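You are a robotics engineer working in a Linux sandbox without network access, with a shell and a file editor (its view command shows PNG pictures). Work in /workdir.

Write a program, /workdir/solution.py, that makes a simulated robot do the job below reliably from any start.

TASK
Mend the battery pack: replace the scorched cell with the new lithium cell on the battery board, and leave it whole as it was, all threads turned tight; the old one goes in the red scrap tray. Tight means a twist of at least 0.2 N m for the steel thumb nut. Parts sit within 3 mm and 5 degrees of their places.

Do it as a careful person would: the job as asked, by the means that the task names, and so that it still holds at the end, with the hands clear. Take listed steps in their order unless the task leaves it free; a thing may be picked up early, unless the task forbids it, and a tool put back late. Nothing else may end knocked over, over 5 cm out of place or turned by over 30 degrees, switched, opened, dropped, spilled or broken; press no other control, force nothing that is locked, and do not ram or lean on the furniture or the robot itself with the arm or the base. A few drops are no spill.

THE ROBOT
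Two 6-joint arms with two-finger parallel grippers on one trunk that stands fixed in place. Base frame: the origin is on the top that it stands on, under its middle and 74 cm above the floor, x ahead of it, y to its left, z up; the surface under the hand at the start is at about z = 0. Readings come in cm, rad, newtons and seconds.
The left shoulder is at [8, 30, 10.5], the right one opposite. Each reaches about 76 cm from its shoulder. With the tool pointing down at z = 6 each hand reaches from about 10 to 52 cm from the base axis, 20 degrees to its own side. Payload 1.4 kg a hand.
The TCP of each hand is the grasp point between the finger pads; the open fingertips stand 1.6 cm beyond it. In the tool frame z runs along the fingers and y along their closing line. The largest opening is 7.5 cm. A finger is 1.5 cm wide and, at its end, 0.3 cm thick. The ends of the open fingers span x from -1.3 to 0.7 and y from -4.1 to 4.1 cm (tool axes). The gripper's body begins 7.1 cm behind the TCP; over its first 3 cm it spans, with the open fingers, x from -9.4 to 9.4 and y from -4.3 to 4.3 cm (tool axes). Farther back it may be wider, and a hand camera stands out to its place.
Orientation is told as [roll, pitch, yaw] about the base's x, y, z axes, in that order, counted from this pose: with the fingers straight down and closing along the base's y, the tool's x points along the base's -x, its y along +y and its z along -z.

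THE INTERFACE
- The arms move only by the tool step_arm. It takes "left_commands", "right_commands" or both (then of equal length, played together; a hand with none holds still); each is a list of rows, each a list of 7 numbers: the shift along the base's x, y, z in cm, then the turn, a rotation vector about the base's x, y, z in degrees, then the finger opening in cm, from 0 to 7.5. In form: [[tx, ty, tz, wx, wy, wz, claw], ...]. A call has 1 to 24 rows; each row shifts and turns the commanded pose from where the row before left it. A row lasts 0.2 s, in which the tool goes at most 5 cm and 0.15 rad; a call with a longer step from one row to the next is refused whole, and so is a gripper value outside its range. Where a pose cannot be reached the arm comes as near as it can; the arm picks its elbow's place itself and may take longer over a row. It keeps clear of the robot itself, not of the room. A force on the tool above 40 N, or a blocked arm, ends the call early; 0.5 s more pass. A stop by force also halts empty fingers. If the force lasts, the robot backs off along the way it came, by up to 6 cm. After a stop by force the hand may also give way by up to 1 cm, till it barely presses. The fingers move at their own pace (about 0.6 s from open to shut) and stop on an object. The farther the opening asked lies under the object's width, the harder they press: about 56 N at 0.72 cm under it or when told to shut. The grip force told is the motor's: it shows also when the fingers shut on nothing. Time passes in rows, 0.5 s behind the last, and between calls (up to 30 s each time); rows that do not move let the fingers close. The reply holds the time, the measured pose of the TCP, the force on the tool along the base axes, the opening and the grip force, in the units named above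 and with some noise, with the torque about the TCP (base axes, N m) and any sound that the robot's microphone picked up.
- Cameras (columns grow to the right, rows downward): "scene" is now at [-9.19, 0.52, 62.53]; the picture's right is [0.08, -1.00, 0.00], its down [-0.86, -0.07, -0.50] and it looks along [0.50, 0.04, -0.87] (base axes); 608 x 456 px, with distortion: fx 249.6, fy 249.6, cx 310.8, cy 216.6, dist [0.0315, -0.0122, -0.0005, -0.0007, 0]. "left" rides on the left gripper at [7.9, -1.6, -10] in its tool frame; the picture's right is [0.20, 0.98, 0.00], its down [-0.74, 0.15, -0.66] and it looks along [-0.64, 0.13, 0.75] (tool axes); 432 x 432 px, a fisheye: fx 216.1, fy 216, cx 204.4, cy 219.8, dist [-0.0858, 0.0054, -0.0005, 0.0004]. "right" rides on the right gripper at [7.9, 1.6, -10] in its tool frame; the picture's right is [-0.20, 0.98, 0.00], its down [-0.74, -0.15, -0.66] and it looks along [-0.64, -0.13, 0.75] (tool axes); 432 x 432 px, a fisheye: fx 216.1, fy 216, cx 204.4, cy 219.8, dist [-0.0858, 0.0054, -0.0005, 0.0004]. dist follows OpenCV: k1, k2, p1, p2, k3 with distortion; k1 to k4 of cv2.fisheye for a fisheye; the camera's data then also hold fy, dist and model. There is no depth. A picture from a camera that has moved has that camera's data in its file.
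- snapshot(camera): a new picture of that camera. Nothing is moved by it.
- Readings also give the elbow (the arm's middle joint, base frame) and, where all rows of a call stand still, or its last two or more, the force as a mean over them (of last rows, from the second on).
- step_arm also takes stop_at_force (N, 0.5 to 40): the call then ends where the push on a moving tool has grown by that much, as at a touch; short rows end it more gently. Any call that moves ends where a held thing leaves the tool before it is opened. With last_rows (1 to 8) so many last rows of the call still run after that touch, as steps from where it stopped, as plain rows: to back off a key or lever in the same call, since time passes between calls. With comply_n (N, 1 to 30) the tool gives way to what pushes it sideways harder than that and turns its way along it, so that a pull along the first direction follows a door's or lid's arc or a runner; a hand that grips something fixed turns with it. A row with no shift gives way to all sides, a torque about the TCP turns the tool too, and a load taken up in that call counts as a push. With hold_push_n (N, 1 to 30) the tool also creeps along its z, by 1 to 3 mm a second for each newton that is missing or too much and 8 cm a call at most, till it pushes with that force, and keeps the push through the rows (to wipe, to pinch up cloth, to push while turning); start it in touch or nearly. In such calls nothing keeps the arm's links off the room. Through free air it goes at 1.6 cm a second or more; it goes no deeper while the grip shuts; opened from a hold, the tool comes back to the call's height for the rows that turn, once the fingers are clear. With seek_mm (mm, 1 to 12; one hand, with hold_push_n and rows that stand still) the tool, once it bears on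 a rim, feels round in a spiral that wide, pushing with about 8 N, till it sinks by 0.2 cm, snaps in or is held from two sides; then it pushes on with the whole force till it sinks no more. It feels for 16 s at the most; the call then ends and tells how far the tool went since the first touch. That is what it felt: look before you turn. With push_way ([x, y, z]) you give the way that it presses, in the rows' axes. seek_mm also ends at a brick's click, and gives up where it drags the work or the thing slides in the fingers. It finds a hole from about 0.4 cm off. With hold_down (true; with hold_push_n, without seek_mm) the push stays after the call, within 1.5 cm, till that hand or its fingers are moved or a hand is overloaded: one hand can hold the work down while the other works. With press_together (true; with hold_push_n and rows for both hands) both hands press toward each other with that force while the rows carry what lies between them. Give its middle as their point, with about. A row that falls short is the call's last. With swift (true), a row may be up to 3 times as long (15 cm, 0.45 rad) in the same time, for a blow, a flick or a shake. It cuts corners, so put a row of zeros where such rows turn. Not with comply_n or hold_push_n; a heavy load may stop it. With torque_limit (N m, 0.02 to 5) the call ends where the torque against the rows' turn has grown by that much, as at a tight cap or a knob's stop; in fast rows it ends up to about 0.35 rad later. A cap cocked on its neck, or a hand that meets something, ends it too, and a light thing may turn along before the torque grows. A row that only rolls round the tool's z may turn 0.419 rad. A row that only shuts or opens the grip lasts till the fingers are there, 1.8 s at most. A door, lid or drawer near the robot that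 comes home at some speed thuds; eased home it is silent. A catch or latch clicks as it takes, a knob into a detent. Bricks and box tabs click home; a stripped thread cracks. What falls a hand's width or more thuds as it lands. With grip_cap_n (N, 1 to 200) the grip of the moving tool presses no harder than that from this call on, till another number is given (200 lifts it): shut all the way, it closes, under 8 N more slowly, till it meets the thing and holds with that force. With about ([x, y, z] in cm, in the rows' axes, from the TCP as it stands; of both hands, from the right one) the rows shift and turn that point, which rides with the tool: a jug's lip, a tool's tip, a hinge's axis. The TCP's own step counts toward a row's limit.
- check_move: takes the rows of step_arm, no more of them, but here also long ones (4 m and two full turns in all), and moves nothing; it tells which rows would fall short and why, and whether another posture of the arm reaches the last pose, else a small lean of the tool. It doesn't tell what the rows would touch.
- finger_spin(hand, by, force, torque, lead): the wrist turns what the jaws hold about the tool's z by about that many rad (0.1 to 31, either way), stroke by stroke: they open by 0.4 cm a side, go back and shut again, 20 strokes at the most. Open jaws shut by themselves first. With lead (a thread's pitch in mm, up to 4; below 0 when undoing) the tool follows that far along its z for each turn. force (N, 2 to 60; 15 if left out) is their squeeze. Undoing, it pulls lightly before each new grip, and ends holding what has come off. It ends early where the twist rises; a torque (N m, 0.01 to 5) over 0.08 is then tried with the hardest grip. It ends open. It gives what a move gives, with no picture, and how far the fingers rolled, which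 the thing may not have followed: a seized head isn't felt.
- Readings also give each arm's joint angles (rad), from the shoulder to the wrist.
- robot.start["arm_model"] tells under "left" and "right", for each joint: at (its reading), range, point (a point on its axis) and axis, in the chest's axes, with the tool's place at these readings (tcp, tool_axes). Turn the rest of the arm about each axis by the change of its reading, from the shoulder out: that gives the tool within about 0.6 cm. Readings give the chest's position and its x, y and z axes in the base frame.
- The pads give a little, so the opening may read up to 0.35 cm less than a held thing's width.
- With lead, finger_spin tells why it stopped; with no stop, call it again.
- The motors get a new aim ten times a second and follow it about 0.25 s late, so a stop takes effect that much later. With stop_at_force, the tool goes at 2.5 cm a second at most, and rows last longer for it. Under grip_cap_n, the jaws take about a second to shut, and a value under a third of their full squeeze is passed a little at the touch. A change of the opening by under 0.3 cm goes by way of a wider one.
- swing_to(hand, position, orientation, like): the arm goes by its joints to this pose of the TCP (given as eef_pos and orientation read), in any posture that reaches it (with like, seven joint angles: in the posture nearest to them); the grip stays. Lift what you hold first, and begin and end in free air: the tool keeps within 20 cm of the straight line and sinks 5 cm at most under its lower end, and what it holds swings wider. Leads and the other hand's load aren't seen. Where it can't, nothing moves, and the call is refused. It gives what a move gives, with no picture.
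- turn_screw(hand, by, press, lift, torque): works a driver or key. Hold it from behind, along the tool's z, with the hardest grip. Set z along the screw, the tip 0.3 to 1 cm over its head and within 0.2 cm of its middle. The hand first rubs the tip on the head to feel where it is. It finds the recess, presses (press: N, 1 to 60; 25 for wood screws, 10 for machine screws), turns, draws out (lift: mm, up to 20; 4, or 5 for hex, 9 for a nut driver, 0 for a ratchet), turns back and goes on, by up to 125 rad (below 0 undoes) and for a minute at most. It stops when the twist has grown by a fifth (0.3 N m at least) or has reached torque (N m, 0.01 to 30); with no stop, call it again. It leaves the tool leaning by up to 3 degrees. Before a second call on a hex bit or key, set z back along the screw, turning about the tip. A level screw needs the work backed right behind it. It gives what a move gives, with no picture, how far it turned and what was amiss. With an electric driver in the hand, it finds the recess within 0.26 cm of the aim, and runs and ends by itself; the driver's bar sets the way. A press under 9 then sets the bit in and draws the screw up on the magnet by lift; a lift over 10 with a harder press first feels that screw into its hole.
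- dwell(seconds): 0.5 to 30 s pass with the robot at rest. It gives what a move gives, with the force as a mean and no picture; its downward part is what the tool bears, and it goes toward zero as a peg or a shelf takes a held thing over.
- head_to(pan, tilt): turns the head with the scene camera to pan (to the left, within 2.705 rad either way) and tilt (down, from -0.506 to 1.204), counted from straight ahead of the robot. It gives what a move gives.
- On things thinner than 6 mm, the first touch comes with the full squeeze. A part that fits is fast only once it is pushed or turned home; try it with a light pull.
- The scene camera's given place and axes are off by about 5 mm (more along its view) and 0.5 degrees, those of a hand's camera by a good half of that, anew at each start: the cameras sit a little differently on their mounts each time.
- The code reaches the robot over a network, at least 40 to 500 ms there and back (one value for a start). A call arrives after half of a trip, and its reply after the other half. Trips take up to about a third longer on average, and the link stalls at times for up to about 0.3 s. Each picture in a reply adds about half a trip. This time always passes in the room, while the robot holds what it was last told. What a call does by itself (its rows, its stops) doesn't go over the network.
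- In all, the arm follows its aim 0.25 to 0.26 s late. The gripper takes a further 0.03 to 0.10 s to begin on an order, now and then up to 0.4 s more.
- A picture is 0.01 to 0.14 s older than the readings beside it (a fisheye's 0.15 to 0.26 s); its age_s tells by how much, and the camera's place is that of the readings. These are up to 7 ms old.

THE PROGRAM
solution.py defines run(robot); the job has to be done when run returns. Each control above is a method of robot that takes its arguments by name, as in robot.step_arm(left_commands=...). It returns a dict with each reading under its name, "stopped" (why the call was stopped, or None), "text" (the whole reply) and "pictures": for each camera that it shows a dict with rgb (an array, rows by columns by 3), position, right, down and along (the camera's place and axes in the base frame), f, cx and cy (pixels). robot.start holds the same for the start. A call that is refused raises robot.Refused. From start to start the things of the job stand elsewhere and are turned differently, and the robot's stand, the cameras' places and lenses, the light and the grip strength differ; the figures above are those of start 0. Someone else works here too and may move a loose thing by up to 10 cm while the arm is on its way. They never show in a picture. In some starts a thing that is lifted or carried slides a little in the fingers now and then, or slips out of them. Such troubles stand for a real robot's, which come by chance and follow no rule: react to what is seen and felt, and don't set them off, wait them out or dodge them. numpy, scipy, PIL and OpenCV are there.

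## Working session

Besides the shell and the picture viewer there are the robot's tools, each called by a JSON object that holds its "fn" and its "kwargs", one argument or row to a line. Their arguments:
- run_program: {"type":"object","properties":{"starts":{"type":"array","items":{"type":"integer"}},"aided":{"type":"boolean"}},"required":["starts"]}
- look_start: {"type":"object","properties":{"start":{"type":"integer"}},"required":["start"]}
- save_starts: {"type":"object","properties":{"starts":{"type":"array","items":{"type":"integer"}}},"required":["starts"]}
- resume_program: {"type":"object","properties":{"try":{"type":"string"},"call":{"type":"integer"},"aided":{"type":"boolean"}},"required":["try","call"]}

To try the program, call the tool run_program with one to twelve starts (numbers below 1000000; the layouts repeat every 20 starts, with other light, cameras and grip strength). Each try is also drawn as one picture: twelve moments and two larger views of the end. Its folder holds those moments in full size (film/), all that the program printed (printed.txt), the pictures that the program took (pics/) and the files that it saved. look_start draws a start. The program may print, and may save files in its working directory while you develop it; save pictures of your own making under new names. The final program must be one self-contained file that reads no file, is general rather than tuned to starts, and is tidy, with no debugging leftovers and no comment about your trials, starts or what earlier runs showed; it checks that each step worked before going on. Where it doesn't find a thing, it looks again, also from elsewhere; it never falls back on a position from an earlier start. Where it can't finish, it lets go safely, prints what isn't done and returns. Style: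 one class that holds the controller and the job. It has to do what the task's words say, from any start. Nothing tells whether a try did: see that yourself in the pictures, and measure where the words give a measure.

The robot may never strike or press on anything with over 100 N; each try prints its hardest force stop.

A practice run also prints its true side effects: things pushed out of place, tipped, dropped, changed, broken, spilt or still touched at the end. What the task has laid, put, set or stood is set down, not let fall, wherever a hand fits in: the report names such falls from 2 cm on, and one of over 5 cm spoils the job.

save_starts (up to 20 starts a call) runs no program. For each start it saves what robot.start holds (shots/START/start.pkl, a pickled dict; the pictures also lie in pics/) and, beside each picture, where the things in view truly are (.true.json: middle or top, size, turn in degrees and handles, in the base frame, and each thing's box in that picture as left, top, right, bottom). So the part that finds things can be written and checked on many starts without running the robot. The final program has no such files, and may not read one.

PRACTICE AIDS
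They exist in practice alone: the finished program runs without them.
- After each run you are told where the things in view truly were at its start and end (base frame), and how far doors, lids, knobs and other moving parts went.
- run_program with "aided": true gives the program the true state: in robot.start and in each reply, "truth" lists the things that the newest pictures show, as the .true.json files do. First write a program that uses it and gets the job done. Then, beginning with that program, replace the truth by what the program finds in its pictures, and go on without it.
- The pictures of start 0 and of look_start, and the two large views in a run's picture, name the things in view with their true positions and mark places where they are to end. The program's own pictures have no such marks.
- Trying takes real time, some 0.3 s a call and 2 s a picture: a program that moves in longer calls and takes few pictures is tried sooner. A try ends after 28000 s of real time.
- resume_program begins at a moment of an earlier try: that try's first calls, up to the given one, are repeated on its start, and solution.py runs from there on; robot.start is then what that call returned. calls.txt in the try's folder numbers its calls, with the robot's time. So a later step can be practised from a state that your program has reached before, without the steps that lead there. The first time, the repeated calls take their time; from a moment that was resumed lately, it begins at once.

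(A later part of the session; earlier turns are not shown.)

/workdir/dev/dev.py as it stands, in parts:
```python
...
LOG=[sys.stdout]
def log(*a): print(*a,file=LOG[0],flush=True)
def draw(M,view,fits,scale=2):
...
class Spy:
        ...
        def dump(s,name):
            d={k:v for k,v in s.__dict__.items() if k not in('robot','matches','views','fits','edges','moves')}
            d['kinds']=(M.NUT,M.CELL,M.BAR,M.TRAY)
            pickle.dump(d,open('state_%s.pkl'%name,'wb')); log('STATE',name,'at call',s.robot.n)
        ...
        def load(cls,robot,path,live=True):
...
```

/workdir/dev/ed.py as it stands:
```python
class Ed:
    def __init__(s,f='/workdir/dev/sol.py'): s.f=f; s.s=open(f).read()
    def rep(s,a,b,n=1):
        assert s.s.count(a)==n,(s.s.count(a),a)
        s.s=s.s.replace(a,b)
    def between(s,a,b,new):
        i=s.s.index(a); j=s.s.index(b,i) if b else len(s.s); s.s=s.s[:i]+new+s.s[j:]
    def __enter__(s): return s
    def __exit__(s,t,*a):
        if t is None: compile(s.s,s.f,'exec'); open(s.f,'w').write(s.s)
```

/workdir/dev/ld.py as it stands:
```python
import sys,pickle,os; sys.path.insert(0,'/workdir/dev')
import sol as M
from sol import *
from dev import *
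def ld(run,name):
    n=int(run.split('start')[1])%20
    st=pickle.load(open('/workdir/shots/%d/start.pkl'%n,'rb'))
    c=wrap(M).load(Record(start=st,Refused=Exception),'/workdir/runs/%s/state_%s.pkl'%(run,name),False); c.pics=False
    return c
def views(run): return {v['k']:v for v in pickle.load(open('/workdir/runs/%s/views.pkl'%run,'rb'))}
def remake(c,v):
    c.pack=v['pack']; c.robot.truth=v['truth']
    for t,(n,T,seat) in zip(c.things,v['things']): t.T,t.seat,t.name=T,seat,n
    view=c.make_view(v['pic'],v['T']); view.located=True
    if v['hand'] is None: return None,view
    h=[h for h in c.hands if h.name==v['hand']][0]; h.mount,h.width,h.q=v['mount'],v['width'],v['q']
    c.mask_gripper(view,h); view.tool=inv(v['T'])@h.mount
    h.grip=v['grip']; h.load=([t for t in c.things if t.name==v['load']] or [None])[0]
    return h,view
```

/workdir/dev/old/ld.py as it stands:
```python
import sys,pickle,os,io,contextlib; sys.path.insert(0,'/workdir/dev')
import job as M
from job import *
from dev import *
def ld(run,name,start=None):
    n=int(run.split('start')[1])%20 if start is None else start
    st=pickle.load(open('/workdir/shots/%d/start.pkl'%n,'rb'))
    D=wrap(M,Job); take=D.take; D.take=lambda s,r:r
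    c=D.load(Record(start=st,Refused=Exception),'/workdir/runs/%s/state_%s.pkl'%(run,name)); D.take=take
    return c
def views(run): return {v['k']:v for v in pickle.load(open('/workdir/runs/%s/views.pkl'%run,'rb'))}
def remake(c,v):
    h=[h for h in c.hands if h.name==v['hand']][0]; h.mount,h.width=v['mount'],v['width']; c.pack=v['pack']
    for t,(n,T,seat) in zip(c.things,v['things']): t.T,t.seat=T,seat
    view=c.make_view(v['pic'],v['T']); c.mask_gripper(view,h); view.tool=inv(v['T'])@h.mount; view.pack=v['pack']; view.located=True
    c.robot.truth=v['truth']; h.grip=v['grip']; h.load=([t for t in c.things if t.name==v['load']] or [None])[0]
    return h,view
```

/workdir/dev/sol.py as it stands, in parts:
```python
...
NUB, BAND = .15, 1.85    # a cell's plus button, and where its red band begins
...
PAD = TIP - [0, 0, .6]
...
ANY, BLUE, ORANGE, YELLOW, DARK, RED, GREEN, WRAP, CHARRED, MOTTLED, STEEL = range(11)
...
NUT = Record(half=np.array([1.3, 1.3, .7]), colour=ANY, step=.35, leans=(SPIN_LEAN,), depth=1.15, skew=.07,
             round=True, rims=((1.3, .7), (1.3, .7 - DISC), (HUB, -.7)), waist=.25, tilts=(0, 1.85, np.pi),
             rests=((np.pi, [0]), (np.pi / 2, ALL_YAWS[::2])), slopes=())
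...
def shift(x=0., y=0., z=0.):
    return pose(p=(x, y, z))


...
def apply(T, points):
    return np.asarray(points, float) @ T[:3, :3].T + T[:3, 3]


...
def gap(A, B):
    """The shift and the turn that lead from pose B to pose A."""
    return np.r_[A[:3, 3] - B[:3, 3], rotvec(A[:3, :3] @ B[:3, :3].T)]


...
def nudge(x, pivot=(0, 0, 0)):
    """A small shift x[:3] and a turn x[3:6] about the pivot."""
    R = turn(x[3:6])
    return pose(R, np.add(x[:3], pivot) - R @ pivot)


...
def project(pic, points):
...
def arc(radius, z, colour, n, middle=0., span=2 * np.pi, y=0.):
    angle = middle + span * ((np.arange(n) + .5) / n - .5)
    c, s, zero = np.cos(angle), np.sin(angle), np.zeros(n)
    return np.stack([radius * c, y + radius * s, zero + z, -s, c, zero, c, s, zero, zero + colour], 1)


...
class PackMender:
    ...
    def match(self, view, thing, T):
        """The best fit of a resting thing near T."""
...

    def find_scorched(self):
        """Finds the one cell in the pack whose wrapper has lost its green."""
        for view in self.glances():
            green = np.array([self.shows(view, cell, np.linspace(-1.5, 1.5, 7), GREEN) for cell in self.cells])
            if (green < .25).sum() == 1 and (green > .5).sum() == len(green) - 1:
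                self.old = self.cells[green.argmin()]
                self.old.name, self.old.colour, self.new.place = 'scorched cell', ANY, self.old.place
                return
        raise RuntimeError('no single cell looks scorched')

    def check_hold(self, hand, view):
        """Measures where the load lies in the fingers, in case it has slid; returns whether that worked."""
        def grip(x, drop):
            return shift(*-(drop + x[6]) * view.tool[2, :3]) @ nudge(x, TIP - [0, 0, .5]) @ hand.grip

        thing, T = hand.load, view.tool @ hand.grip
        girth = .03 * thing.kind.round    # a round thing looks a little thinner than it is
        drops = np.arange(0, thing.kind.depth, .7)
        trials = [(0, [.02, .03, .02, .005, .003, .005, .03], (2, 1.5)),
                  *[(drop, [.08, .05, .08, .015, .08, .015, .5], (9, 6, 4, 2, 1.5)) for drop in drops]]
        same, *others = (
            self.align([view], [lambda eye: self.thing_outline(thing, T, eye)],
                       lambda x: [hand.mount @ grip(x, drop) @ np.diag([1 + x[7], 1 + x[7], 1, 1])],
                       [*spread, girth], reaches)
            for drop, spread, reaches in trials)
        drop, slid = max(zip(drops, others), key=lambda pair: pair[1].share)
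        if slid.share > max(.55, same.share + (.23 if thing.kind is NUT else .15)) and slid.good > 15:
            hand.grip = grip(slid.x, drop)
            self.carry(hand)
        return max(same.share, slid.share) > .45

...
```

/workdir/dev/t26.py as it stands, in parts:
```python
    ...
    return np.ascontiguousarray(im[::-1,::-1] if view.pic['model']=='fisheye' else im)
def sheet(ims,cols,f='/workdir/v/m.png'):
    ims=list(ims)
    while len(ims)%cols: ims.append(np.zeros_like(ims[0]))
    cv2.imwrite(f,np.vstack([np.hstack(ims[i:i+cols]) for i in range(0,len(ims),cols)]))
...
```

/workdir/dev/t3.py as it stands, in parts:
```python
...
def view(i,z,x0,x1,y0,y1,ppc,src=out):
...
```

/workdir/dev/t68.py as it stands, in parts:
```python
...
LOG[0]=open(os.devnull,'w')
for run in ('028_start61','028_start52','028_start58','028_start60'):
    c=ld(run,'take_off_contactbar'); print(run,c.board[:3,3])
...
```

```bash
cd /workdir/dev; cat > t71.py <<'P'
import re,glob,numpy as np
np.set_printoptions(suppress=True,precision=2,linewidth=200)
A=lambda s:np.array(s.split(),float)
n=0
for d in sorted(glob.glob('/workdir/runs/02[46789]_start*')):
    for l in open(d+'/log.txt'):
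        m=re.match(r'   hold (\d+) ([a-z ]+) (True|False) (\[.*?\]) d \[(.*?)\] \[(.*?)\] (.*)',l)
        if not m: continue
        n+=1; dp,dr=A(m[5]),A(m[6]); e=re.search(r'ERR \[(.*?)\].*tilt (\S+)',l); err=A(e[1]) if e else np.zeros(3)
        if np.linalg.norm(dp)>.3 or np.linalg.norm(dr)>3.5 or m[3]=='False' or np.linalg.norm(err)>.45:
            print(d.split('/')[-1].replace('_start',':'),m[1],m[2],m[3],re.sub(r'\(\d+, |\)','',m[4]),dp,dr,'ERR',err if e else '-',e[2] if e else '')
print(n)
P
python3 t71.py | sed 's/  */ /g; s/0\././g' | cut -c1-170
```

```text
024:20 58 contact bar False [.17, .25] [. . .] [. . .] ERR [ .01 -.11 1.77] 0
024:21 89 new cell False [.42, .39] [. . .] [. . .] ERR [ .09 .13 -.04] 1
024:21 91 new cell False [.34, .41] [. . .] [. . .] ERR [ .04 .11 -.01] 1
024:21 93 new cell False [.43, .43] [. . .] [. . .] ERR [.07 .12 .02] 1
024:21 97 new cell False [.38, .44] [. . .] [. . .] ERR [ .02 .08 -.06] 1
024:21 99 new cell True [.69, .84] [-.02 -.05 .33] [ .8 .2 -.3] ERR [ .09 .2 -.08] 1
024:21 120 new cell False [.33, .38] [. . .] [. . .] ERR [ .04 .26 -.08] 0
024:21 126 new cell False [.39, .34] [. . .] [. . .] ERR [ .11 .18 -.08] 1
024:22 84 new cell True [.62, .8] [-.11 -.02 .3 ] [ .5 -. -.2] ERR [ .39 .06 -.18] 1
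024:22 90 new cell True [.56, .56] [ . -. -.] [ . .1 -. ] ERR [ .01 .41 -.26] 1
024:22 92 new cell True [.56, .58] [. . .] [ . . -.] ERR [-.01 .44 -.27] 1
024:22 94 new cell True [.52, .52] [-. -.02 -. ] [ .1 -. -. ] ERR [ .11 .4 -.27] 1
024:22 96 new cell True [.5, .5] [-. .01 . ] [-. -. .] ERR [ .21 .49 -.19] 0
024:22 98 new cell True [.5, .5] [. . .] [ . -. -.] ERR [ .12 .46 -.15] 0
024:22 100 new cell True [.48, .63] [ . -. -.] [-. . .] ERR [ .2 .53 -.25] 1
024:22 102 new cell False [.41, .52] [. . .] [. . .] ERR [ .06 .44 -.2 ] 1
024:22 104 new cell True [.56, .55] [-. .02 -. ] [-.1 . . ] ERR [ .06 .4 -.25] 1
024:22 108 new cell False [.44, .44] [. . .] [. . .] ERR [ .15 .37 -.23] 1
024:22 110 new cell True [.5, .5] [-. .01 . ] [-. -. .] ERR [ .09 .42 -.23] 1
024:23 61 scorched cell True [.69, .92] [-.19 -.07 .33] [ .2 -. -.1] ERR [-.02 .46 -.24] 0
024:23 63 scorched cell True [.97, .97] [ .01 -. -. ] [-.1 .1 .1] ERR [ .14 .43 -.29] 0
024:23 66 scorched cell True [.97, .97] [-. -. .] [ . . -.] ERR [ .14 .29 -.33] 2
024:23 81 new cell False [.4, .47] [. . .] [. . .] ERR [ .02 .36 -.08] 1
024:23 85 new cell False [.43, .41] [. . .] [. . .] ERR [ .06 .34 -.03] 1
024:23 91 new cell True [.5, .88] [-.24 .03 .3 ] [-.5 -.8 .2] ERR [ .16 .36 -.27] 1
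024:23 106 new cell True [.68, .68] [-. -. .] [-.1 -. . ] ERR [ .05 .44 -.17] 0
024:23 110 new cell True [.47, .48] [-. .01 -. ] [-.1 -. . ] ERR [ .18 .51 -.2 ] 1
024:23 112 new cell False [.43, .45] [. . .] [. . .] ERR [-.01 .48 -.1 ] 1
024:23 114 new cell False [.42, .45] [. . .] [. . .] ERR [ .11 .45 -.13] 1
024:23 116 new cell False [.43, .43] [. . .] [. . .] ERR [ .07 .49 -.11] 1
024:23 118 new cell False [.41, .41] [. . .] [. . .] ERR [ .09 .41 -.16] 1
024:23 120 new cell True [.51, .55] [ . -.02 . ] [ .1 . -. ] ERR [ .05 .42 -.19] 1
024:23 139 new cell False [.21, .44] [. . .] [. . .] ERR [ .03 .22 -.01] 1
024:23 141 new cell False [.17, .39] [. . .] [. . .] ERR [ .05 .3 -.02] 0
024:23 143 new cell False [.21, .39] [. . .] [. . .] ERR [.04 .26 .02] 0
024:23 145 new cell True [.24, .46] [-.1 -.03 .02] [ .6 -5.1 -.2] ERR [.07 .37 .06] 0
024:23 149 new cell False [.42, .47] [. . .] [. . .] ERR [ .14 .43 -.01] 5
024:23 151 new cell False [.41, .42] [. . .] [. . .] ERR [ .1 .34 -.03] 5
024:23 155 new cell False [.41, .5] [. . .] [. . .] ERR [.02 .38 .05] 5
024:23 157 new cell False [.38, .48] [. . .] [. . .] ERR [ .14 .38 -. ] 5
024:23 159 new cell False [.39, .43] [. . .] [. . .] ERR [.03 .39 .01] 5
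024:23 161 new cell True [.63, .87] [.04 .02 .21] [-.5 4.8 .2] ERR [ .09 .26 -.19] 6
024:24 83 contact bar True [.35, .62] [-.03 .03 .17] [-.6 -5.8 -.7] ERR [-.23 .07 -.26] 8
024:24 85 contact bar True [.3, .7] [-.02 -.03 -.15] [-.6 4.8 1. ] ERR [ .04 .48 -.52] 4
024:25 84 new cell True [.56, .85] [ .01 -.02 .64] [-.2 -1.9 .1] ERR [ .18 .28 -.19] 1
024:25 160 left nut False [.41, .36] [. . .] [. . .] ERR [-.12 .59 -.08] 180
024:25 162 left nut True [.54, .41] [.02 . .02] [ . -. .] ERR [-.01 .66 . ] 179
024:25 175 left nut True [.61, .79] [-.08 -. .08] [ . -1.3 . ] ERR [-.03 .36 -.14] 179
024:25 186 left nut False [.39, .26] [. . .] [. . .] ERR [-.48 -.36 -.03] 180
024:25 188 left nut True [.47, .58] [ . -.02 -. ] [-. -. -.] ERR [-.43 -.26 -.03] 179
024:25 199 left nut True [.41, .64] [-.4 -.05 -.19] [ . -1.5 -. ] ERR [-.15 -.14 .27] 180
024:25 222 left nut True [.41, .66] [-.47 -.01 -.1 ] [ -. -1.8 . ] ERR [-.08 -.09 .14] 180
024:25 233 left nut True [.49, .41] [-. .01 -. ] [ . -.1 -. ] ERR [-.5 -.26 .04] 179
024:25 235 left nut True [.54, .38] [ . -. .] [ . -. -.] ERR [-.46 -.3 .05] 179
024:26 62 scorched cell True [.6, .86] [-.2 -.03 .28] [ .5 .2 -.2] ERR [ .05 -.33 -.21] 1
024:27 90 new cell False [.32, .43] [. . .] [. . .] ERR [ .05 .12 -.01] 1
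024:27 92 new cell False [.38, .38] [. . .] [. . .] ERR [ . .09 -.07] 1
024:27 94 new cell False [.42, .39] [. . .] [. . .] ERR [-.04 .13 -.05] 1
024:27 98 new cell False [.41, .4] [. . .] [. . .] ERR [-.01 .09 -.09] 1
024:28 61 scorched cell True [.53, .71] [-.21 -. .34] [ .1 .7 -. ] ERR [ .12 -.38 -.1 ] 2
024:28 81 new cell True [.55, .72] [-.02 -.04 -.16] [ .4 -4.1 -.1] ERR [ .14 -.1 .16] 0
024:30 63 scorched cell True [.53, .74] [-.2 .03 .36] [-.1 .2 . ] ERR [ .11 -.27 -.23] 1
024:31 81 new cell False [.42, .55] [. . .] [. . .] ERR [.17 .14 .13] 2
024:31 83 new cell False [.38, .47] [. . .] [. . .] ERR [.17 .09 .05] 2
024:31 91 new cell False [.43, .43] [. . .] [. . .] ERR [ .24 .11 -.02] 1
026:21 65 scorched cell True [.42, .67] [.17 .04 .03] [-.6 3.5 .2] ERR [-.12 .13 1.43] 2
026:21 67 scorched cell True [.6, .63] [. . .] [. . .] ERR [-.31 .01 1.43] 3
026:21 70 scorched cell True [.61, .65] [. . .] [. . .] ERR [-.25 .07 1.3 ] 2
026:35 99 new cell False [.42, .44] [. . .] [. . .] ERR [ .08 .29 -.06] 0
026:36 85 new cell True [.64, .64] [. . .] [. . .] ERR [-.01 .4 -.24] 1
026:36 89 new cell True [.5, .52] [. . .] [. . .] ERR [ .07 .41 -.32] 1
026:36 91 new cell True [.5, .5] [. . .] [. . .] ERR [ .01 .4 -.23] 1
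026:36 93 new cell True [.53, .47] [. . .] [. . .] ERR [ .1 .44 -.22] 1
026:36 97 new cell True [.7, .66] [. . .] [. . .] ERR [ .07 .49 -.22] 1
026:36 101 new cell True [.5, .5] [. . .] [. . .] ERR [ .02 .5 -.24] 1
026:36 103 new cell True [.5, .5] [. . .] [. . .] ERR [-.03 .43 -.22] 1
026:36 105 new cell True [.5, .5] [. . .] [. . .] ERR [ .08 .41 -.26] 1
026:36 109 new cell True [.48, .48] [. . .] [. . .] ERR [ .11 .46 -.24] 1
026:36 111 new cell True [.7, .7] [. . .] [. . .] ERR [-. .45 -.24] 1
026:38 88 new cell False [.34, .3] [. . .] [. . .] ERR [.03 .11 .03] 0
026:39 86 new cell False [.44, .43] [. . .] [. . .] ERR [.03 .01 .05] 1
027:42 48 left nut True [.78, .95, .41] [ .04 -. -.02] [ .1 3.5 -. ] ERR [-.09 .16 .08] 0
027:43 25 new cell False [.1, .11, .09, .17] [. . .] [. . .] ERR [-.3 .55 .01] 90
027:43 27 new cell False [.0, .05, .02, .05] [. . .] [. . .] ERR [.53 .16 .01] 2
027:44 155 right nut True [.88, .88, .88] [. . .] [. . .] ERR [ .25 -.41 .01] 91
027:44 219 right nut True [.5, .79, .76] [. . .] [. . .] ERR [ .45 -.01 -.03] 90
027:44 221 right nut True [.36, .64, .35] [. . .] [. . .] ERR [-.06 -.04 -.51] 162
027:46 47 left nut True [.3, .32, .78] [ .18 -.02 .96] [-. -1.2 . ] ERR [-.07 -.01 .03] 1
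027:47 47 new cell True [.25, .7, .23, .06] [.43 .02 .43] [ .2 11.4 .2] ERR [ .04 .12 -.64] 90
027:47 49 new cell True [.85, 1.0, 1.0, .96] [-.04 -.02 .21] [.2 1.7 .2] ERR [ .6 -.29 -.42] 12
027:48 71 right nut True [.55, .75, .61] [-.12 -.02 .22] [.1 6. .1] ERR [-.14 .07 -.3 ] 161
027:50 83 left nut True [.61, .78, .81] [ .02 .02 -.02] [.2 3.7 . ] ERR [-.09 .09 .02] 1
027:53 365 right nut True [.72, .89, .94] [-.36 -.01 .45] [ .1 2.4 -.2] ERR [ .11 -.24 -.6 ] 90
027:53 367 right nut True [.94, .79, .79] [. . .] [. . .] ERR [ .12 .28 -.49] 108
028:52 92 new cell True [.22, .56, .58, .64] [ .37 -.06 .94] [ .4 -1.3 -.2] ERR [ .19 -.07 -.88] 0
028:52 94 new cell False [.3, .3, .35, .38] [. . .] [. . .] ERR [ .24 -.03 -.86] 1
028:54 67 scorched cell True [.55, .75, .75, .79] [ .37 -.03 .97] [ .4 -.5 -.1] ERR [ .03 -.13 -.1 ] 1
028:55 189 new cell True [.5, .7, .7, .51] [ .09 -.01 .8 ] [ .6 -7.4 -.2] ERR [ .11 .48 -.82] 3
028:55 191 new cell True [.49, .52, .57, .58] [. . .] [. . .] ERR [ .08 .3 -.8 ] 10
028:55 193 new cell True [.51, .52, .61, .55] [. . .] [. . .] ERR [ .06 .3 -.8 ] 10
028:55 195 new cell True [.45, .51, .52, .33] [. . .] [. . .] ERR [ .14 .34 -.82] 7
028:55 197 new cell True [.54, .53, .46, .41] [. . .] [. . .] ERR [ .15 .34 -.81] 7
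028:55 199 new cell True [.47, .59, .49, .49] [. . .] [. . .] ERR [ .11 .3 -.78] 7
028:55 201 new cell True [.51, .57, .51, .5] [. . .] [. . .] ERR [ .09 .36 -.78] 7
028:55 203 new cell True [.53, .6, .51, .53] [. . .] [. . .] ERR [ .16 .34 -.78] 7
028:55 206 new cell True [.82, .84, .8, .67] [. . .] [. . .] ERR [ .2 .26 -.85] 11
028:55 225 new cell True [.39, .63, .66, .4] [.37 .02 .24] [ .5 5.8 -.3] ERR [ .02 .38 -.4 ] 5
028:55 227 new cell True [.55, .71, .39, .39] [. . .] [. . .] ERR [ .07 .51 -.42] 6
028:55 229 new cell True [.44, .57, .09, .07] [. . .] [. . .] ERR [ .11 .47 -.42] 10
028:55 231 new cell True [.53, .56, .15, .17] [. . .] [. . .] ERR [ .16 .48 -.47] 10
028:55 233 new cell True [.59, .59, .23, .26] [. . .] [. . .] ERR [ .09 .48 -.49] 10
028:55 255 new cell True [.48, .68, .59, .42] [-.02 .02 -.08] [ .1 .9 -.1] ERR [-.06 .54 .49] 7
028:55 257 new cell True [.69, .68, .55, .38] [. . .] [. . .] ERR [.16 .45 .07] 6
028:55 259 new cell True [.7, .69, .51, .32] [. . .] [. . .] ERR [.16 .55 .04] 7
028:55 261 new cell True [.67, .65, .51, .34] [. . .] [. . .] ERR [.16 .56 .05] 7
028:55 263 new cell True [.69, .64, .56, .35] [. . .] [. . .] ERR [.21 .58 .03] 7
028:55 266 new cell True [.65, .87, .8, .78] [.28 .05 .02] [-.4 8.6 .2] ERR [ .1 .16 -.05] 12
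028:55 289 new cell True [.33, .49, .6, .59] [.44 .03 .48] [ .5 4.7 -.2] ERR [ .11 .5 -.57] 6
028:55 291 new cell True [.42, .6, .39, .38] [-.01 -.03 -.3 ] [ .3 4.3 -.2] ERR [ .03 .43 -.37] 4
028:55 293 new cell True [.67, .74, .37, .35] [. . .] [. . .] ERR [ .12 .45 -.29] 2
028:55 295 new cell True [.48, .65, .17, .21] [. . .] [. . .] ERR [ .13 .42 -.29] 3
028:55 298 new cell True [.89, .89, .89, .42] [. . .] [. . .] ERR [ .16 .33 -.36] 7
028:55 317 new cell True [.41, .56, .62, .46] [.33 .06 .36] [ .3 3.7 -.2] ERR [ .03 .46 -.53] 4
028:55 319 new cell True [.61, 1.0, .42, .38] [-.49 -.06 -.44] [ .4 -6. -.2] ERR [.1 .71 .12] 3
028:55 321 new cell True [.69, .68, .5, .33] [. . .] [. . .] ERR [.09 .68 .13] 7
028:55 323 new cell True [.67, .69, .51, .4] [. . .] [. . .] ERR [.18 .57 .11] 10
028:55 325 new cell True [.74, .72, .71, .43] [. . .] [. . .] ERR [.13 .65 .07] 10
028:55 327 new cell True [.58, .87, .85, .79] [.39 .05 .05] [-.8 11.6 .4] ERR [ .17 .27 -.24] 14
028:57 59 left nut False [.27, .29, .33] [. . .] [. . .] ERR [-1.03 2.03 -1.15] 90
028:57 61 left nut False [.08, .23, .25] [. . .] [. . .] ERR [ 2.18 .01 -.73] 89
028:58 70 contact bar True [.86, .86, .78] [. . .] [. . .] ERR [-.18 .17 -.44] 1
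028:58 94 new cell True [.25, .63, .64, .53] [.12 .06 .31] [-.5 .4 .1] ERR [ .04 .22 -.06] 2
028:58 161 right nut True [.72, .75, .28] [. . .] [. . .] ERR [ .06 .42 -.23] 95
028:60 122 right nut True [.18, .91, .94] [ .02 -.01 .34] [. 1.9 . ] ERR [ .11 .01 -.17] 1
028:61 211 left nut True [.87, .87, .33] [. . .] [. . .] ERR [-.41 .19 -.17] 4
028:62 83 scorched cell True [.72, .96, .96, .37] [ .01 -. -.11] [-. 3.6 -.3] ERR [ .1 .08 -.28] 96
028:62 107 new cell False [.35, .37, .32, .12] [. . .] [. . .] ERR [-.02 .22 -.01] 0
028:65 59 left nut True [.42, .62, .45] [. . .] [. . .] ERR [-.2 -.49 -.64] 1
028:65 61 left nut True [.19, .61, .11] [-.01 .05 -.19] [ .2 -1.6 -.1] ERR [ .49 .44 -.42] 1
029:100 140 right nut True [.19, .44, .92] [.1 .04 .65] [ .2 .3 -. ] ERR - 
029:109 121 right nut True [.51, .42, .85] [ .2 -.01 .93] [-.1 1.2 . ] ERR - 
029:111 82 new cell True [.58, .73, .74, .34] [ .11 -.08 .85] [ 1. -8.1 -.2] ERR - 
029:111 88 new cell False [.04, .09, .03, .1] [. . .] [. . .] ERR - 
029:111 90 new cell False [.03, .03, .04, .08] [. . .] [. . .] ERR - 
029:111 92 new cell False [.03, .23, .15, .17] [. . .] [. . .] ERR - 
029:111 94 new cell False [.05, .18, .12, .17] [. . .] [. . .] ERR - 
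029:111 96 new cell False [.1, .05, .16, .16] [. . .] [. . .] ERR - 
1584
```

```bash
cd /workdir/dev; cat > t72.py <<'P'
from ld import *
LOG[0]=open(os.devnull,'w')
P=M.PackMender; rows=[]
for run,k in (('029_start111',81),('028_start55',188),('028_start52',91),('028_start62',106)):
    c=ld(run,'find_scorched'); V=views(run); h,view=remake(c,V[k]); c.fits=[]; c.carry=lambda h:None; g=h.grip
    P.check_hold(c,h,view); ims=[]
    ctr=project(view.pic,apply(h.mount@g,[0,0,0.]))
    for f in c.fits[:3]:
        im=draw(M,view,[f],4)[::-1,::-1]; x,y=(ctr*4).astype(int); im=np.ascontiguousarray(im[y-200:y+280,x-110:x+110][::-1,::-1])
        cv2.putText(im,'%d %.2f'%(f.good,f.share),(3,14),0,.5,(0,255,255),1); ims.append(im); print(run,k,f.good,round(f.share,2),f.x)
    rows.append(np.hstack(ims))
cv2.imwrite('/workdir/v/m.png',np.vstack([np.hstack(rows[:2]),np.hstack(rows[2:])]))
P
python3 t72.py
```

```text
029_start111 81 29 0.58 [ 0.01 -0.03  0.    0.    0.   -0.    0.01 -0.01]
029_start111 81 37 0.73 [ 0.01 -0.03 -0.    0.    0.02 -0.    0.02 -0.02]
029_start111 81 42 0.74 [ 0.01 -0.06  0.    0.02 -0.14 -0.    0.16  0.01]
028_start55 188 26 0.5 [-0.    0.03 -0.   -0.    0.    0.   -0.01 -0.  ]
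028_start55 188 38 0.72 [-0.01  0.03  0.   -0.01  0.03  0.    0.01 -0.01]
028_start55 188 38 0.67 [-0.01  0.    0.01  0.01 -0.13 -0.    0.12  0.02]
028_start52 91 6 0.22 [ 0.01 -0.01  0.    0.   -0.   -0.    0.01 -0.  ]
028_start52 91 14 0.5 [ 0.   -0.01  0.    0.    0.01 -0.    0.11 -0.01]
028_start52 91 21 0.58 [ 0.02 -0.03  0.    0.01  0.01 -0.    0.28 -0.01]
028_start62 106 11 0.35 [ 0.01  0.    0.01  0.   -0.   -0.    0.02  0.01]
028_start62 106 11 0.37 [ 0.   -0.01  0.    0.01  0.01 -0.    0.09 -0.01]
028_start62 106 12 0.35 [-0.   -0.02  0.    0.    0.05 -0.    0.15 -0.01]
```

View /workdir/v/m.png

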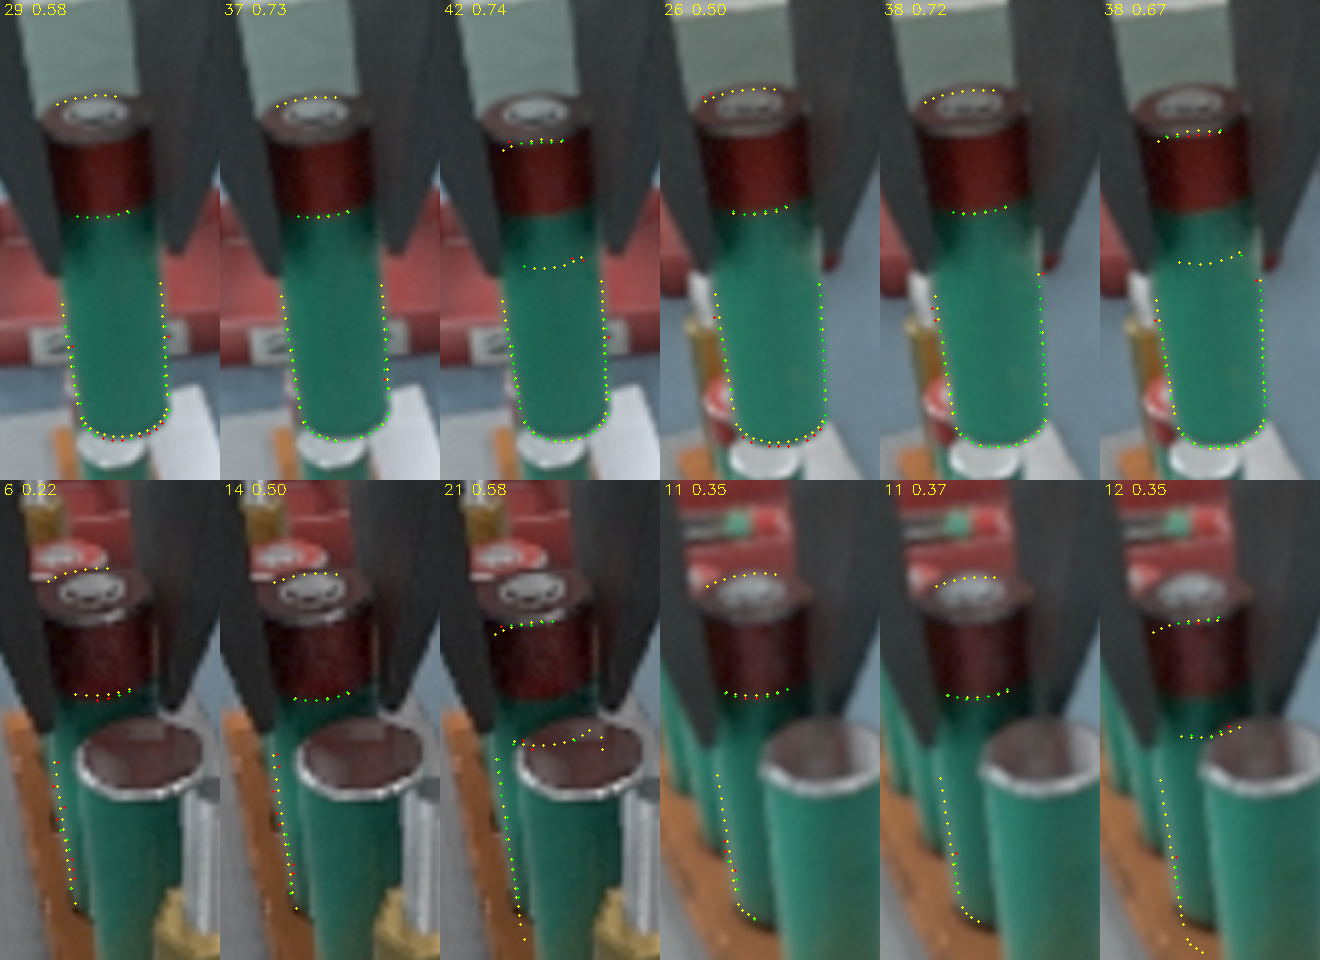

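```bash
cd /workdir/dev; cat > t73.py <<'P'
# hold regression: python3 t73.py cell|nut|bar [every]
from ld import *
import re,glob,collections
from multiprocessing import Pool
LOG[0]=open(os.devnull,'w')
P=M.PackMender; what=sys.argv[1]; every=int(sys.argv[2]) if len(sys.argv)>2 else 1
def one(run):
    try: c=ld(run,'find_scorched'); V=views(run)
    except Exception as e: return []
    for t in c.things: t.colour=t.kind.colour
    c.old.colour=ANY
    L=open('/workdir/runs/%s/log.txt'%run).read(); out=[]
    holds={int(m[1])-1:m for m in re.finditer(r'hold (\d+) ([a-z ]+) (True|False).*',L)}
    first=None; last=None; c.carry=lambda h:None; n=0
    for k,v in V.items():
        if v['hand'] is None: continue
        if v['load'] is None: first=None; continue
        if first is None: first=v['grip']; n=0
        if k not in holds or what not in v['load'] or not v['located']: continue
        n+=1
        if n>7 or (n-1)%every: continue
        h,view=remake(c,v); T=view.tool@first; t=h.load; t.T=T
        for o in c.hands:
            if o is not h: o.load=None
        if v['truth']:
            key={'new cell':'lithium cell','scorched cell':'scorched','contact bar':'contact bar'}.get(t.name,'nut')
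            e=min([T[:3,3]-(np.array(x['centre'])-v['H']) for x in v['truth'] if key in x['name']] or [np.ones(3)],key=norm)
            if abs(e[2])>.35 or norm(e[:2])>.5: continue
        elif any(norm(np.array(m[1].split(),float))>.3 for m in re.finditer(r' d \[(.*?)\]',holds[k][0])) and run!='029_start111': continue
        if run=='029_start111' and 86<k<100: continue
        r=[]
        for up,tilt in ((0,0),(.55,0),(1.1,0),(.3,.1)):
            up*=min(1,t.kind.depth/1.3)
            h.grip=shift(*up*view.tool[2,:3])@nudge([0,0,0,0,tilt,0],PAD)@first; t.T=view.tool@h.grip
            ok=P.check_hold(c,h,view); d=gap(h.grip,first); foot=[0,0,-t.kind.half[2]]
            r.append((ok,norm(d[:3]),np.degrees(norm(d[3:])),norm((apply(view.tool@h.grip,foot)-apply(T,foot))[:2])))
        out.append((run,k,t.name,r))
    return out
runs=[d.split('/')[-1] for d in sorted(glob.glob('/workdir/runs/02[6789]_start*'))]
with Pool(2) as p: R=sum(p.map(one,runs),[])
A=np.array([r[3] for r in R],float); print(len(R))
for i,name in enumerate(('same','slid .55','slid 1.1','slid+tilt')):
    a=A[:,i]; print(name,'ok %.2f'%a[:,0].mean(),'pos>.3: %d >.5: %d'%((a[:,1]>.3).sum(),(a[:,1]>.5).sum()),'tilt>3: %d >5: %d'%((a[:,2]>3).sum(),(a[:,2]>5).sum()),'foot>.25: %d'%(a[:,3]>.25).sum(),'median',np.median(a[:,1:],0))
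for r in R:
    if r[3][0][1]>.3 or r[3][0][2]>3: print(r[:3],np.round(r[3][0][1:],2))
pickle.dump(R,open('/tmp/R_%s.pkl'%what,'wb'))
P
time python3 t73.py cell
```

```text
406
same ok 0.99 pos>.3: 6 >.5: 3 tilt>3: 2 >5: 1 foot>.25: 0 median [0. 0. 0.]
slid .55 ok 0.98 pos>.3: 72 >.5: 68 tilt>3: 15 >5: 10 foot>.25: 11 median [0.07 0.89 0.06]
slid 1.1 ok 0.98 pos>.3: 60 >.5: 58 tilt>3: 8 >5: 2 foot>.25: 3 median [0.06 0.88 0.06]
slid+tilt ok 0.98 pos>.3: 81 >.5: 9 tilt>3: 102 >5: 81 foot>.25: 88 median [0.07 1.21 0.07]
('027_start47', 46, 'new cell') [ 0.61 11.43  0.1 ]
('028_start52', 91, 'new cell') [1.01 1.21 0.12]
('028_start55', 198, 'new cell') [0.82 1.24 0.12]
('028_start58', 93, 'new cell') [0.33 0.61 0.09]
('028_start58', 95, 'new cell') [0.33 0.69 0.07]
('028_start58', 97, 'new cell') [0.33 0.67 0.06]
('029_start106', 284, 'new cell') [0.24 3.09 0.12]
real	1m10.839s
user	1m53.907s
sys	0m2.313s
```

```bash
cd /workdir/dev; cat > e22.py <<'P'
from ed import Ed
with Ed() as e:
    e.rep('''    """The silhouette of a cylinder about z from eye. The colour does not hold for its lower face."""''',
          '''    """The silhouette of a cylinder about z from eye. The colour does not hold for its faces."""''')
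    e.rep("rows.append(arc(radius, z, colour if z > 0 else ANY, 16, facing + np.pi, 2 * (np.pi - side) - .2))",
          "rows.append(arc(radius, z, ANY, 16, facing + np.pi, 2 * (np.pi - side) - .2))")
    e.rep('''            rows.append(arc(radius, BAND, ANY, 12, facing, 2.2))
            rows[-1][:, 6:9] = 0, 0, 1''','''            rows.append(arc(radius, BAND, RED, 20, facing, 2.2))
            rows[-1][:, 6:9] = 0, 0, -1''')
P
python3 e22.py; time python3 t73.py cell
```

```text
406
same ok 1.00 pos>.3: 7 >.5: 1 tilt>3: 5 >5: 1 foot>.25: 3 median [0. 0. 0.]
slid .55 ok 1.00 pos>.3: 15 >.5: 9 tilt>3: 7 >5: 1 foot>.25: 2 median [0.07 0.87 0.07]
slid 1.1 ok 1.00 pos>.3: 18 >.5: 14 tilt>3: 7 >5: 1 foot>.25: 3 median [0.07 0.87 0.07]
slid+tilt ok 1.00 pos>.3: 21 >.5: 1 tilt>3: 70 >5: 29 foot>.25: 55 median [0.08 1.14 0.07]
('027_start47', 46, 'new cell') [ 0.59 11.24  0.1 ]
('028_start55', 256, 'new cell') [0.11 4.75 0.38]
('028_start58', 93, 'new cell') [0.35 0.72 0.09]
('028_start58', 95, 'new cell') [0.34 0.64 0.06]
('028_start58', 97, 'new cell') [0.35 0.79 0.06]
('028_start58', 99, 'new cell') [0.36 0.77 0.05]
('028_start58', 101, 'new cell') [0.31 0.88 0.09]
('028_start58', 103, 'new cell') [0.31 1.62 0.14]
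('028_start62', 84, 'scorched cell') [0.16 3.87 0.05]
('029_start106', 284, 'new cell') [0.23 3.12 0.12]
('029_start108', 89, 'new cell') [0.13 4.81 0.4 ]
real	1m12.038s
user	1m56.828s
sys	0m1.509s
```

```bash
cd /workdir/dev; python3 - <<'P'
import pickle,numpy as np
np.set_printoptions(suppress=True,precision=2,linewidth=200)
R=pickle.load(open('/tmp/R_cell.pkl','rb'))
for r in R:
    if max(r[3][1][1],r[3][2][1])>.45: print(r[:3],np.round(r[3][1][1:],2),np.round(r[3][2][1:],2))
print([ (r[0][2:].replace('_start',':'),r[1]) for r in R if r[3][3][3]>.3])
P
sed -i "s/for run,k in ((.*/for run,k in [(a.split(':')[0]+'_start'+a.split(':')[1],int(a.split(':')[2])) for a in sys.argv[1:]]:/" t72.py; python3 t72.py 028:55:256 029:108:89 028:58:93 029:106:284 >/dev/null
```

```text
('027_start47', 46, 'new cell') [ 0.63 11.34  0.02] [ 0.67 11.35  0.11]
('027_start47', 48, 'new cell') [0.55 0.   0.  ] [1.1 0.  0. ]
('028_start52', 93, 'new cell') [0.13 0.35 0.04] [1.1 0.  0. ]
('028_start58', 99, 'new cell') [0.37 0.96 0.06] [1.1 0.  0. ]
('029_start103', 102, 'new cell') [0.55 0.   0.  ] [1.1 0.  0. ]
('029_start106', 109, 'new cell') [0.08 1.64 0.07] [1.1 0.  0. ]
('029_start106', 151, 'new cell') [0.03 0.18 0.04] [1.1 0.  0. ]
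('029_start106', 177, 'new cell') [0.55 0.   0.  ] [0.06 1.01 0.03]
('029_start106', 190, 'new cell') [0.55 0.   0.  ] [1.1 0.  0. ]
('029_start106', 203, 'new cell') [0.04 1.08 0.01] [1.1 0.  0. ]
('029_start106', 216, 'new cell') [0.55 0.   0.  ] [1.1 0.  0. ]
('029_start106', 242, 'new cell') [0.55 0.   0.  ] [1.1 0.  0. ]
('029_start106', 258, 'new cell') [0.55 0.   0.  ] [1.1 0.  0. ]
('029_start106', 269, 'new cell') [0.03 1.74 0.03] [1.1 0.  0. ]
('029_start106', 271, 'new cell') [0.55 0.   0.  ] [1.1 0.  0. ]
[('6:20', 64), ('6:20', 88), ('6:23', 81), ('6:23', 87), ('6:26', 64), ('6:26', 66), ('6:26', 86), ('6:26', 88), ('6:32', 83), ('6:32', 85), ('6:32', 87), ('6:33', 108), ('6:35', 67), ('6:35', 94), ('6:36', 64), ('6:36', 86), ('6:36', 90), ('6:37', 65), ('6:37', 88), ('6:38', 87), ('6:39', 85), ('7:47', 48), ('8:52', 85), ('8:52', 91), ('8:52', 93), ('8:54', 100), ('8:55', 198), ('8:55', 220), ('8:55', 222), ('8:55', 250), ('8:55', 252), ('8:55', 256), ('8:55', 278), ('8:55', 280), ('8:55', 282), ('8:55', 286), ('8:55', 312), ('8:58', 103), ('8:60', 97), ('8:60', 99), ('8:60', 101), ('8:61', 256), ('8:65', 102), ('9:100', 101), ('9:100', 103), ('9:103', 102), ('9:104', 66), ('9:105', 98), ('9:107', 86)]
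```

View /workdir/v/m.png

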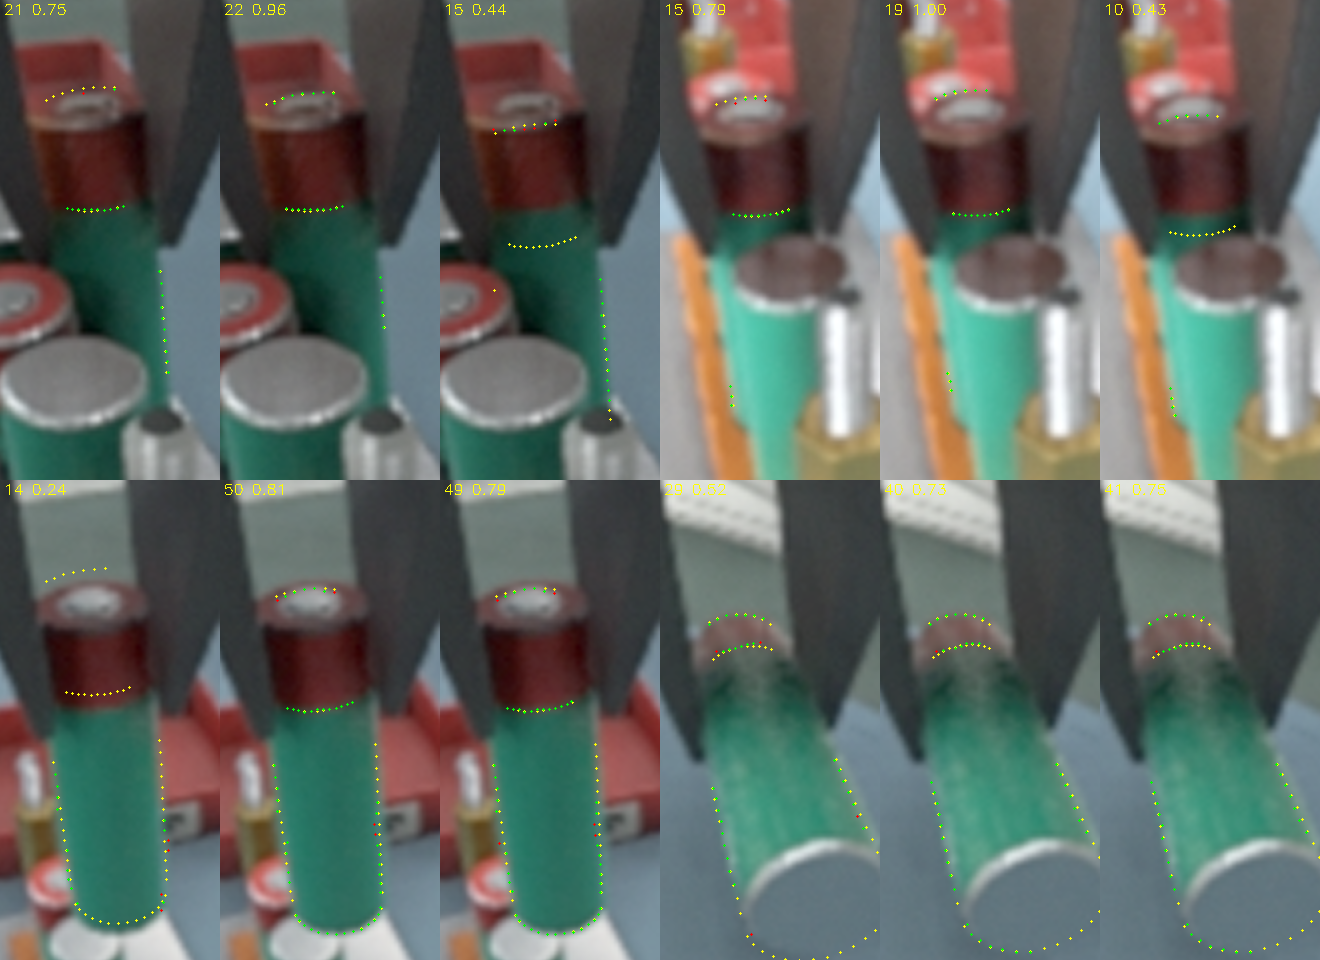

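```bash
cd /workdir/dev; cat > e23.py <<'P'
from ed import Ed
with Ed() as e:
    e.rep("""        if slid.share > max(.55, same.share + (.23 if thing.kind is NUT else .15)) and slid.good > 15:
""","""        gain = .23 if thing.kind is NUT else .15
        if slid.share > max(.55, same.share + gain) and slid.good > max(15, same.good + 6):
""")
P
python3 e23.py; time python3 t73.py cell; python3 t73.py nut; python3 t73.py bar 2
```

```text
406
same ok 1.00 pos>.3: 7 >.5: 1 tilt>3: 4 >5: 1 foot>.25: 2 median [0. 0. 0.]
slid .55 ok 1.00 pos>.3: 15 >.5: 9 tilt>3: 7 >5: 1 foot>.25: 2 median [0.07 0.87 0.07]
slid 1.1 ok 1.00 pos>.3: 18 >.5: 14 tilt>3: 7 >5: 1 foot>.25: 3 median [0.07 0.87 0.07]
slid+tilt ok 1.00 pos>.3: 21 >.5: 1 tilt>3: 70 >5: 29 foot>.25: 55 median [0.08 1.14 0.07]
('027_start47', 46, 'new cell') [ 0.59 11.24  0.1 ]
('028_start58', 93, 'new cell') [0.35 0.72 0.09]
('028_start58', 95, 'new cell') [0.34 0.64 0.06]
('028_start58', 97, 'new cell') [0.35 0.79 0.06]
('028_start58', 99, 'new cell') [0.36 0.77 0.05]
('028_start58', 101, 'new cell') [0.31 0.88 0.09]
('028_start58', 103, 'new cell') [0.31 1.62 0.14]
('028_start62', 84, 'scorched cell') [0.16 3.87 0.05]
('029_start106', 284, 'new cell') [0.23 3.12 0.12]
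('029_start108', 89, 'new cell') [0.13 4.81 0.4 ]
458
same ok 1.00 pos>.3: 8 >.5: 7 tilt>3: 3 >5: 0 foot>.25: 0 median [0. 0. 0.]
slid .55 ok 1.00 pos>.3: 29 >.5: 5 tilt>3: 17 >5: 1 foot>.25: 0 median [0.05 1.2  0.03]
slid 1.1 ok 0.99 pos>.3: 65 >.5: 63 tilt>3: 10 >5: 2 foot>.25: 0 median [0.06 0.93 0.03]
slid+tilt ok 1.00 pos>.3: 9 >.5: 6 tilt>3: 165 >5: 44 foot>.25: 0 median [0.09 2.49 0.08]
('026_start26', 136, 'left nut') [0.17 3.15 0.02]
('026_start26', 140, 'left nut') [0.15 4.87 0.05]
('026_start26', 142, 'left nut') [0.15 4.36 0.03]
('028_start60', 121, 'right nut') [0.34 1.94 0.08]
('029_start100', 141, 'right nut') [0.65 1.05 0.04]
('029_start100', 143, 'right nut') [0.65 0.97 0.02]
('029_start100', 145, 'right nut') [0.66 1.47 0.03]
('029_start100', 147, 'right nut') [0.69 2.36 0.04]
('029_start100', 149, 'right nut') [0.68 2.41 0.05]
('029_start109', 122, 'right nut') [0.9  1.12 0.05]
('029_start109', 125, 'right nut') [1.26 2.19 0.08]
107
same ok 1.00 pos>.3: 0 >.5: 0 tilt>3: 0 >5: 0 foot>.25: 0 median [0. 0. 0.]
slid .55 ok 1.00 pos>.3: 27 >.5: 0 tilt>3: 0 >5: 0 foot>.25: 0 median [0.08 0.59 0.02]
slid 1.1 ok 1.00 pos>.3: 0 >.5: 0 tilt>3: 0 >5: 0 foot>.25: 0 median [0.07 0.7  0.03]
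slid+tilt ok 1.00 pos>.3: 1 >.5: 0 tilt>3: 2 >5: 0 foot>.25: 0 median [0.08 1.56 0.05]
real	1m14.413s
user	2m0.940s
sys	0m1.720s
```

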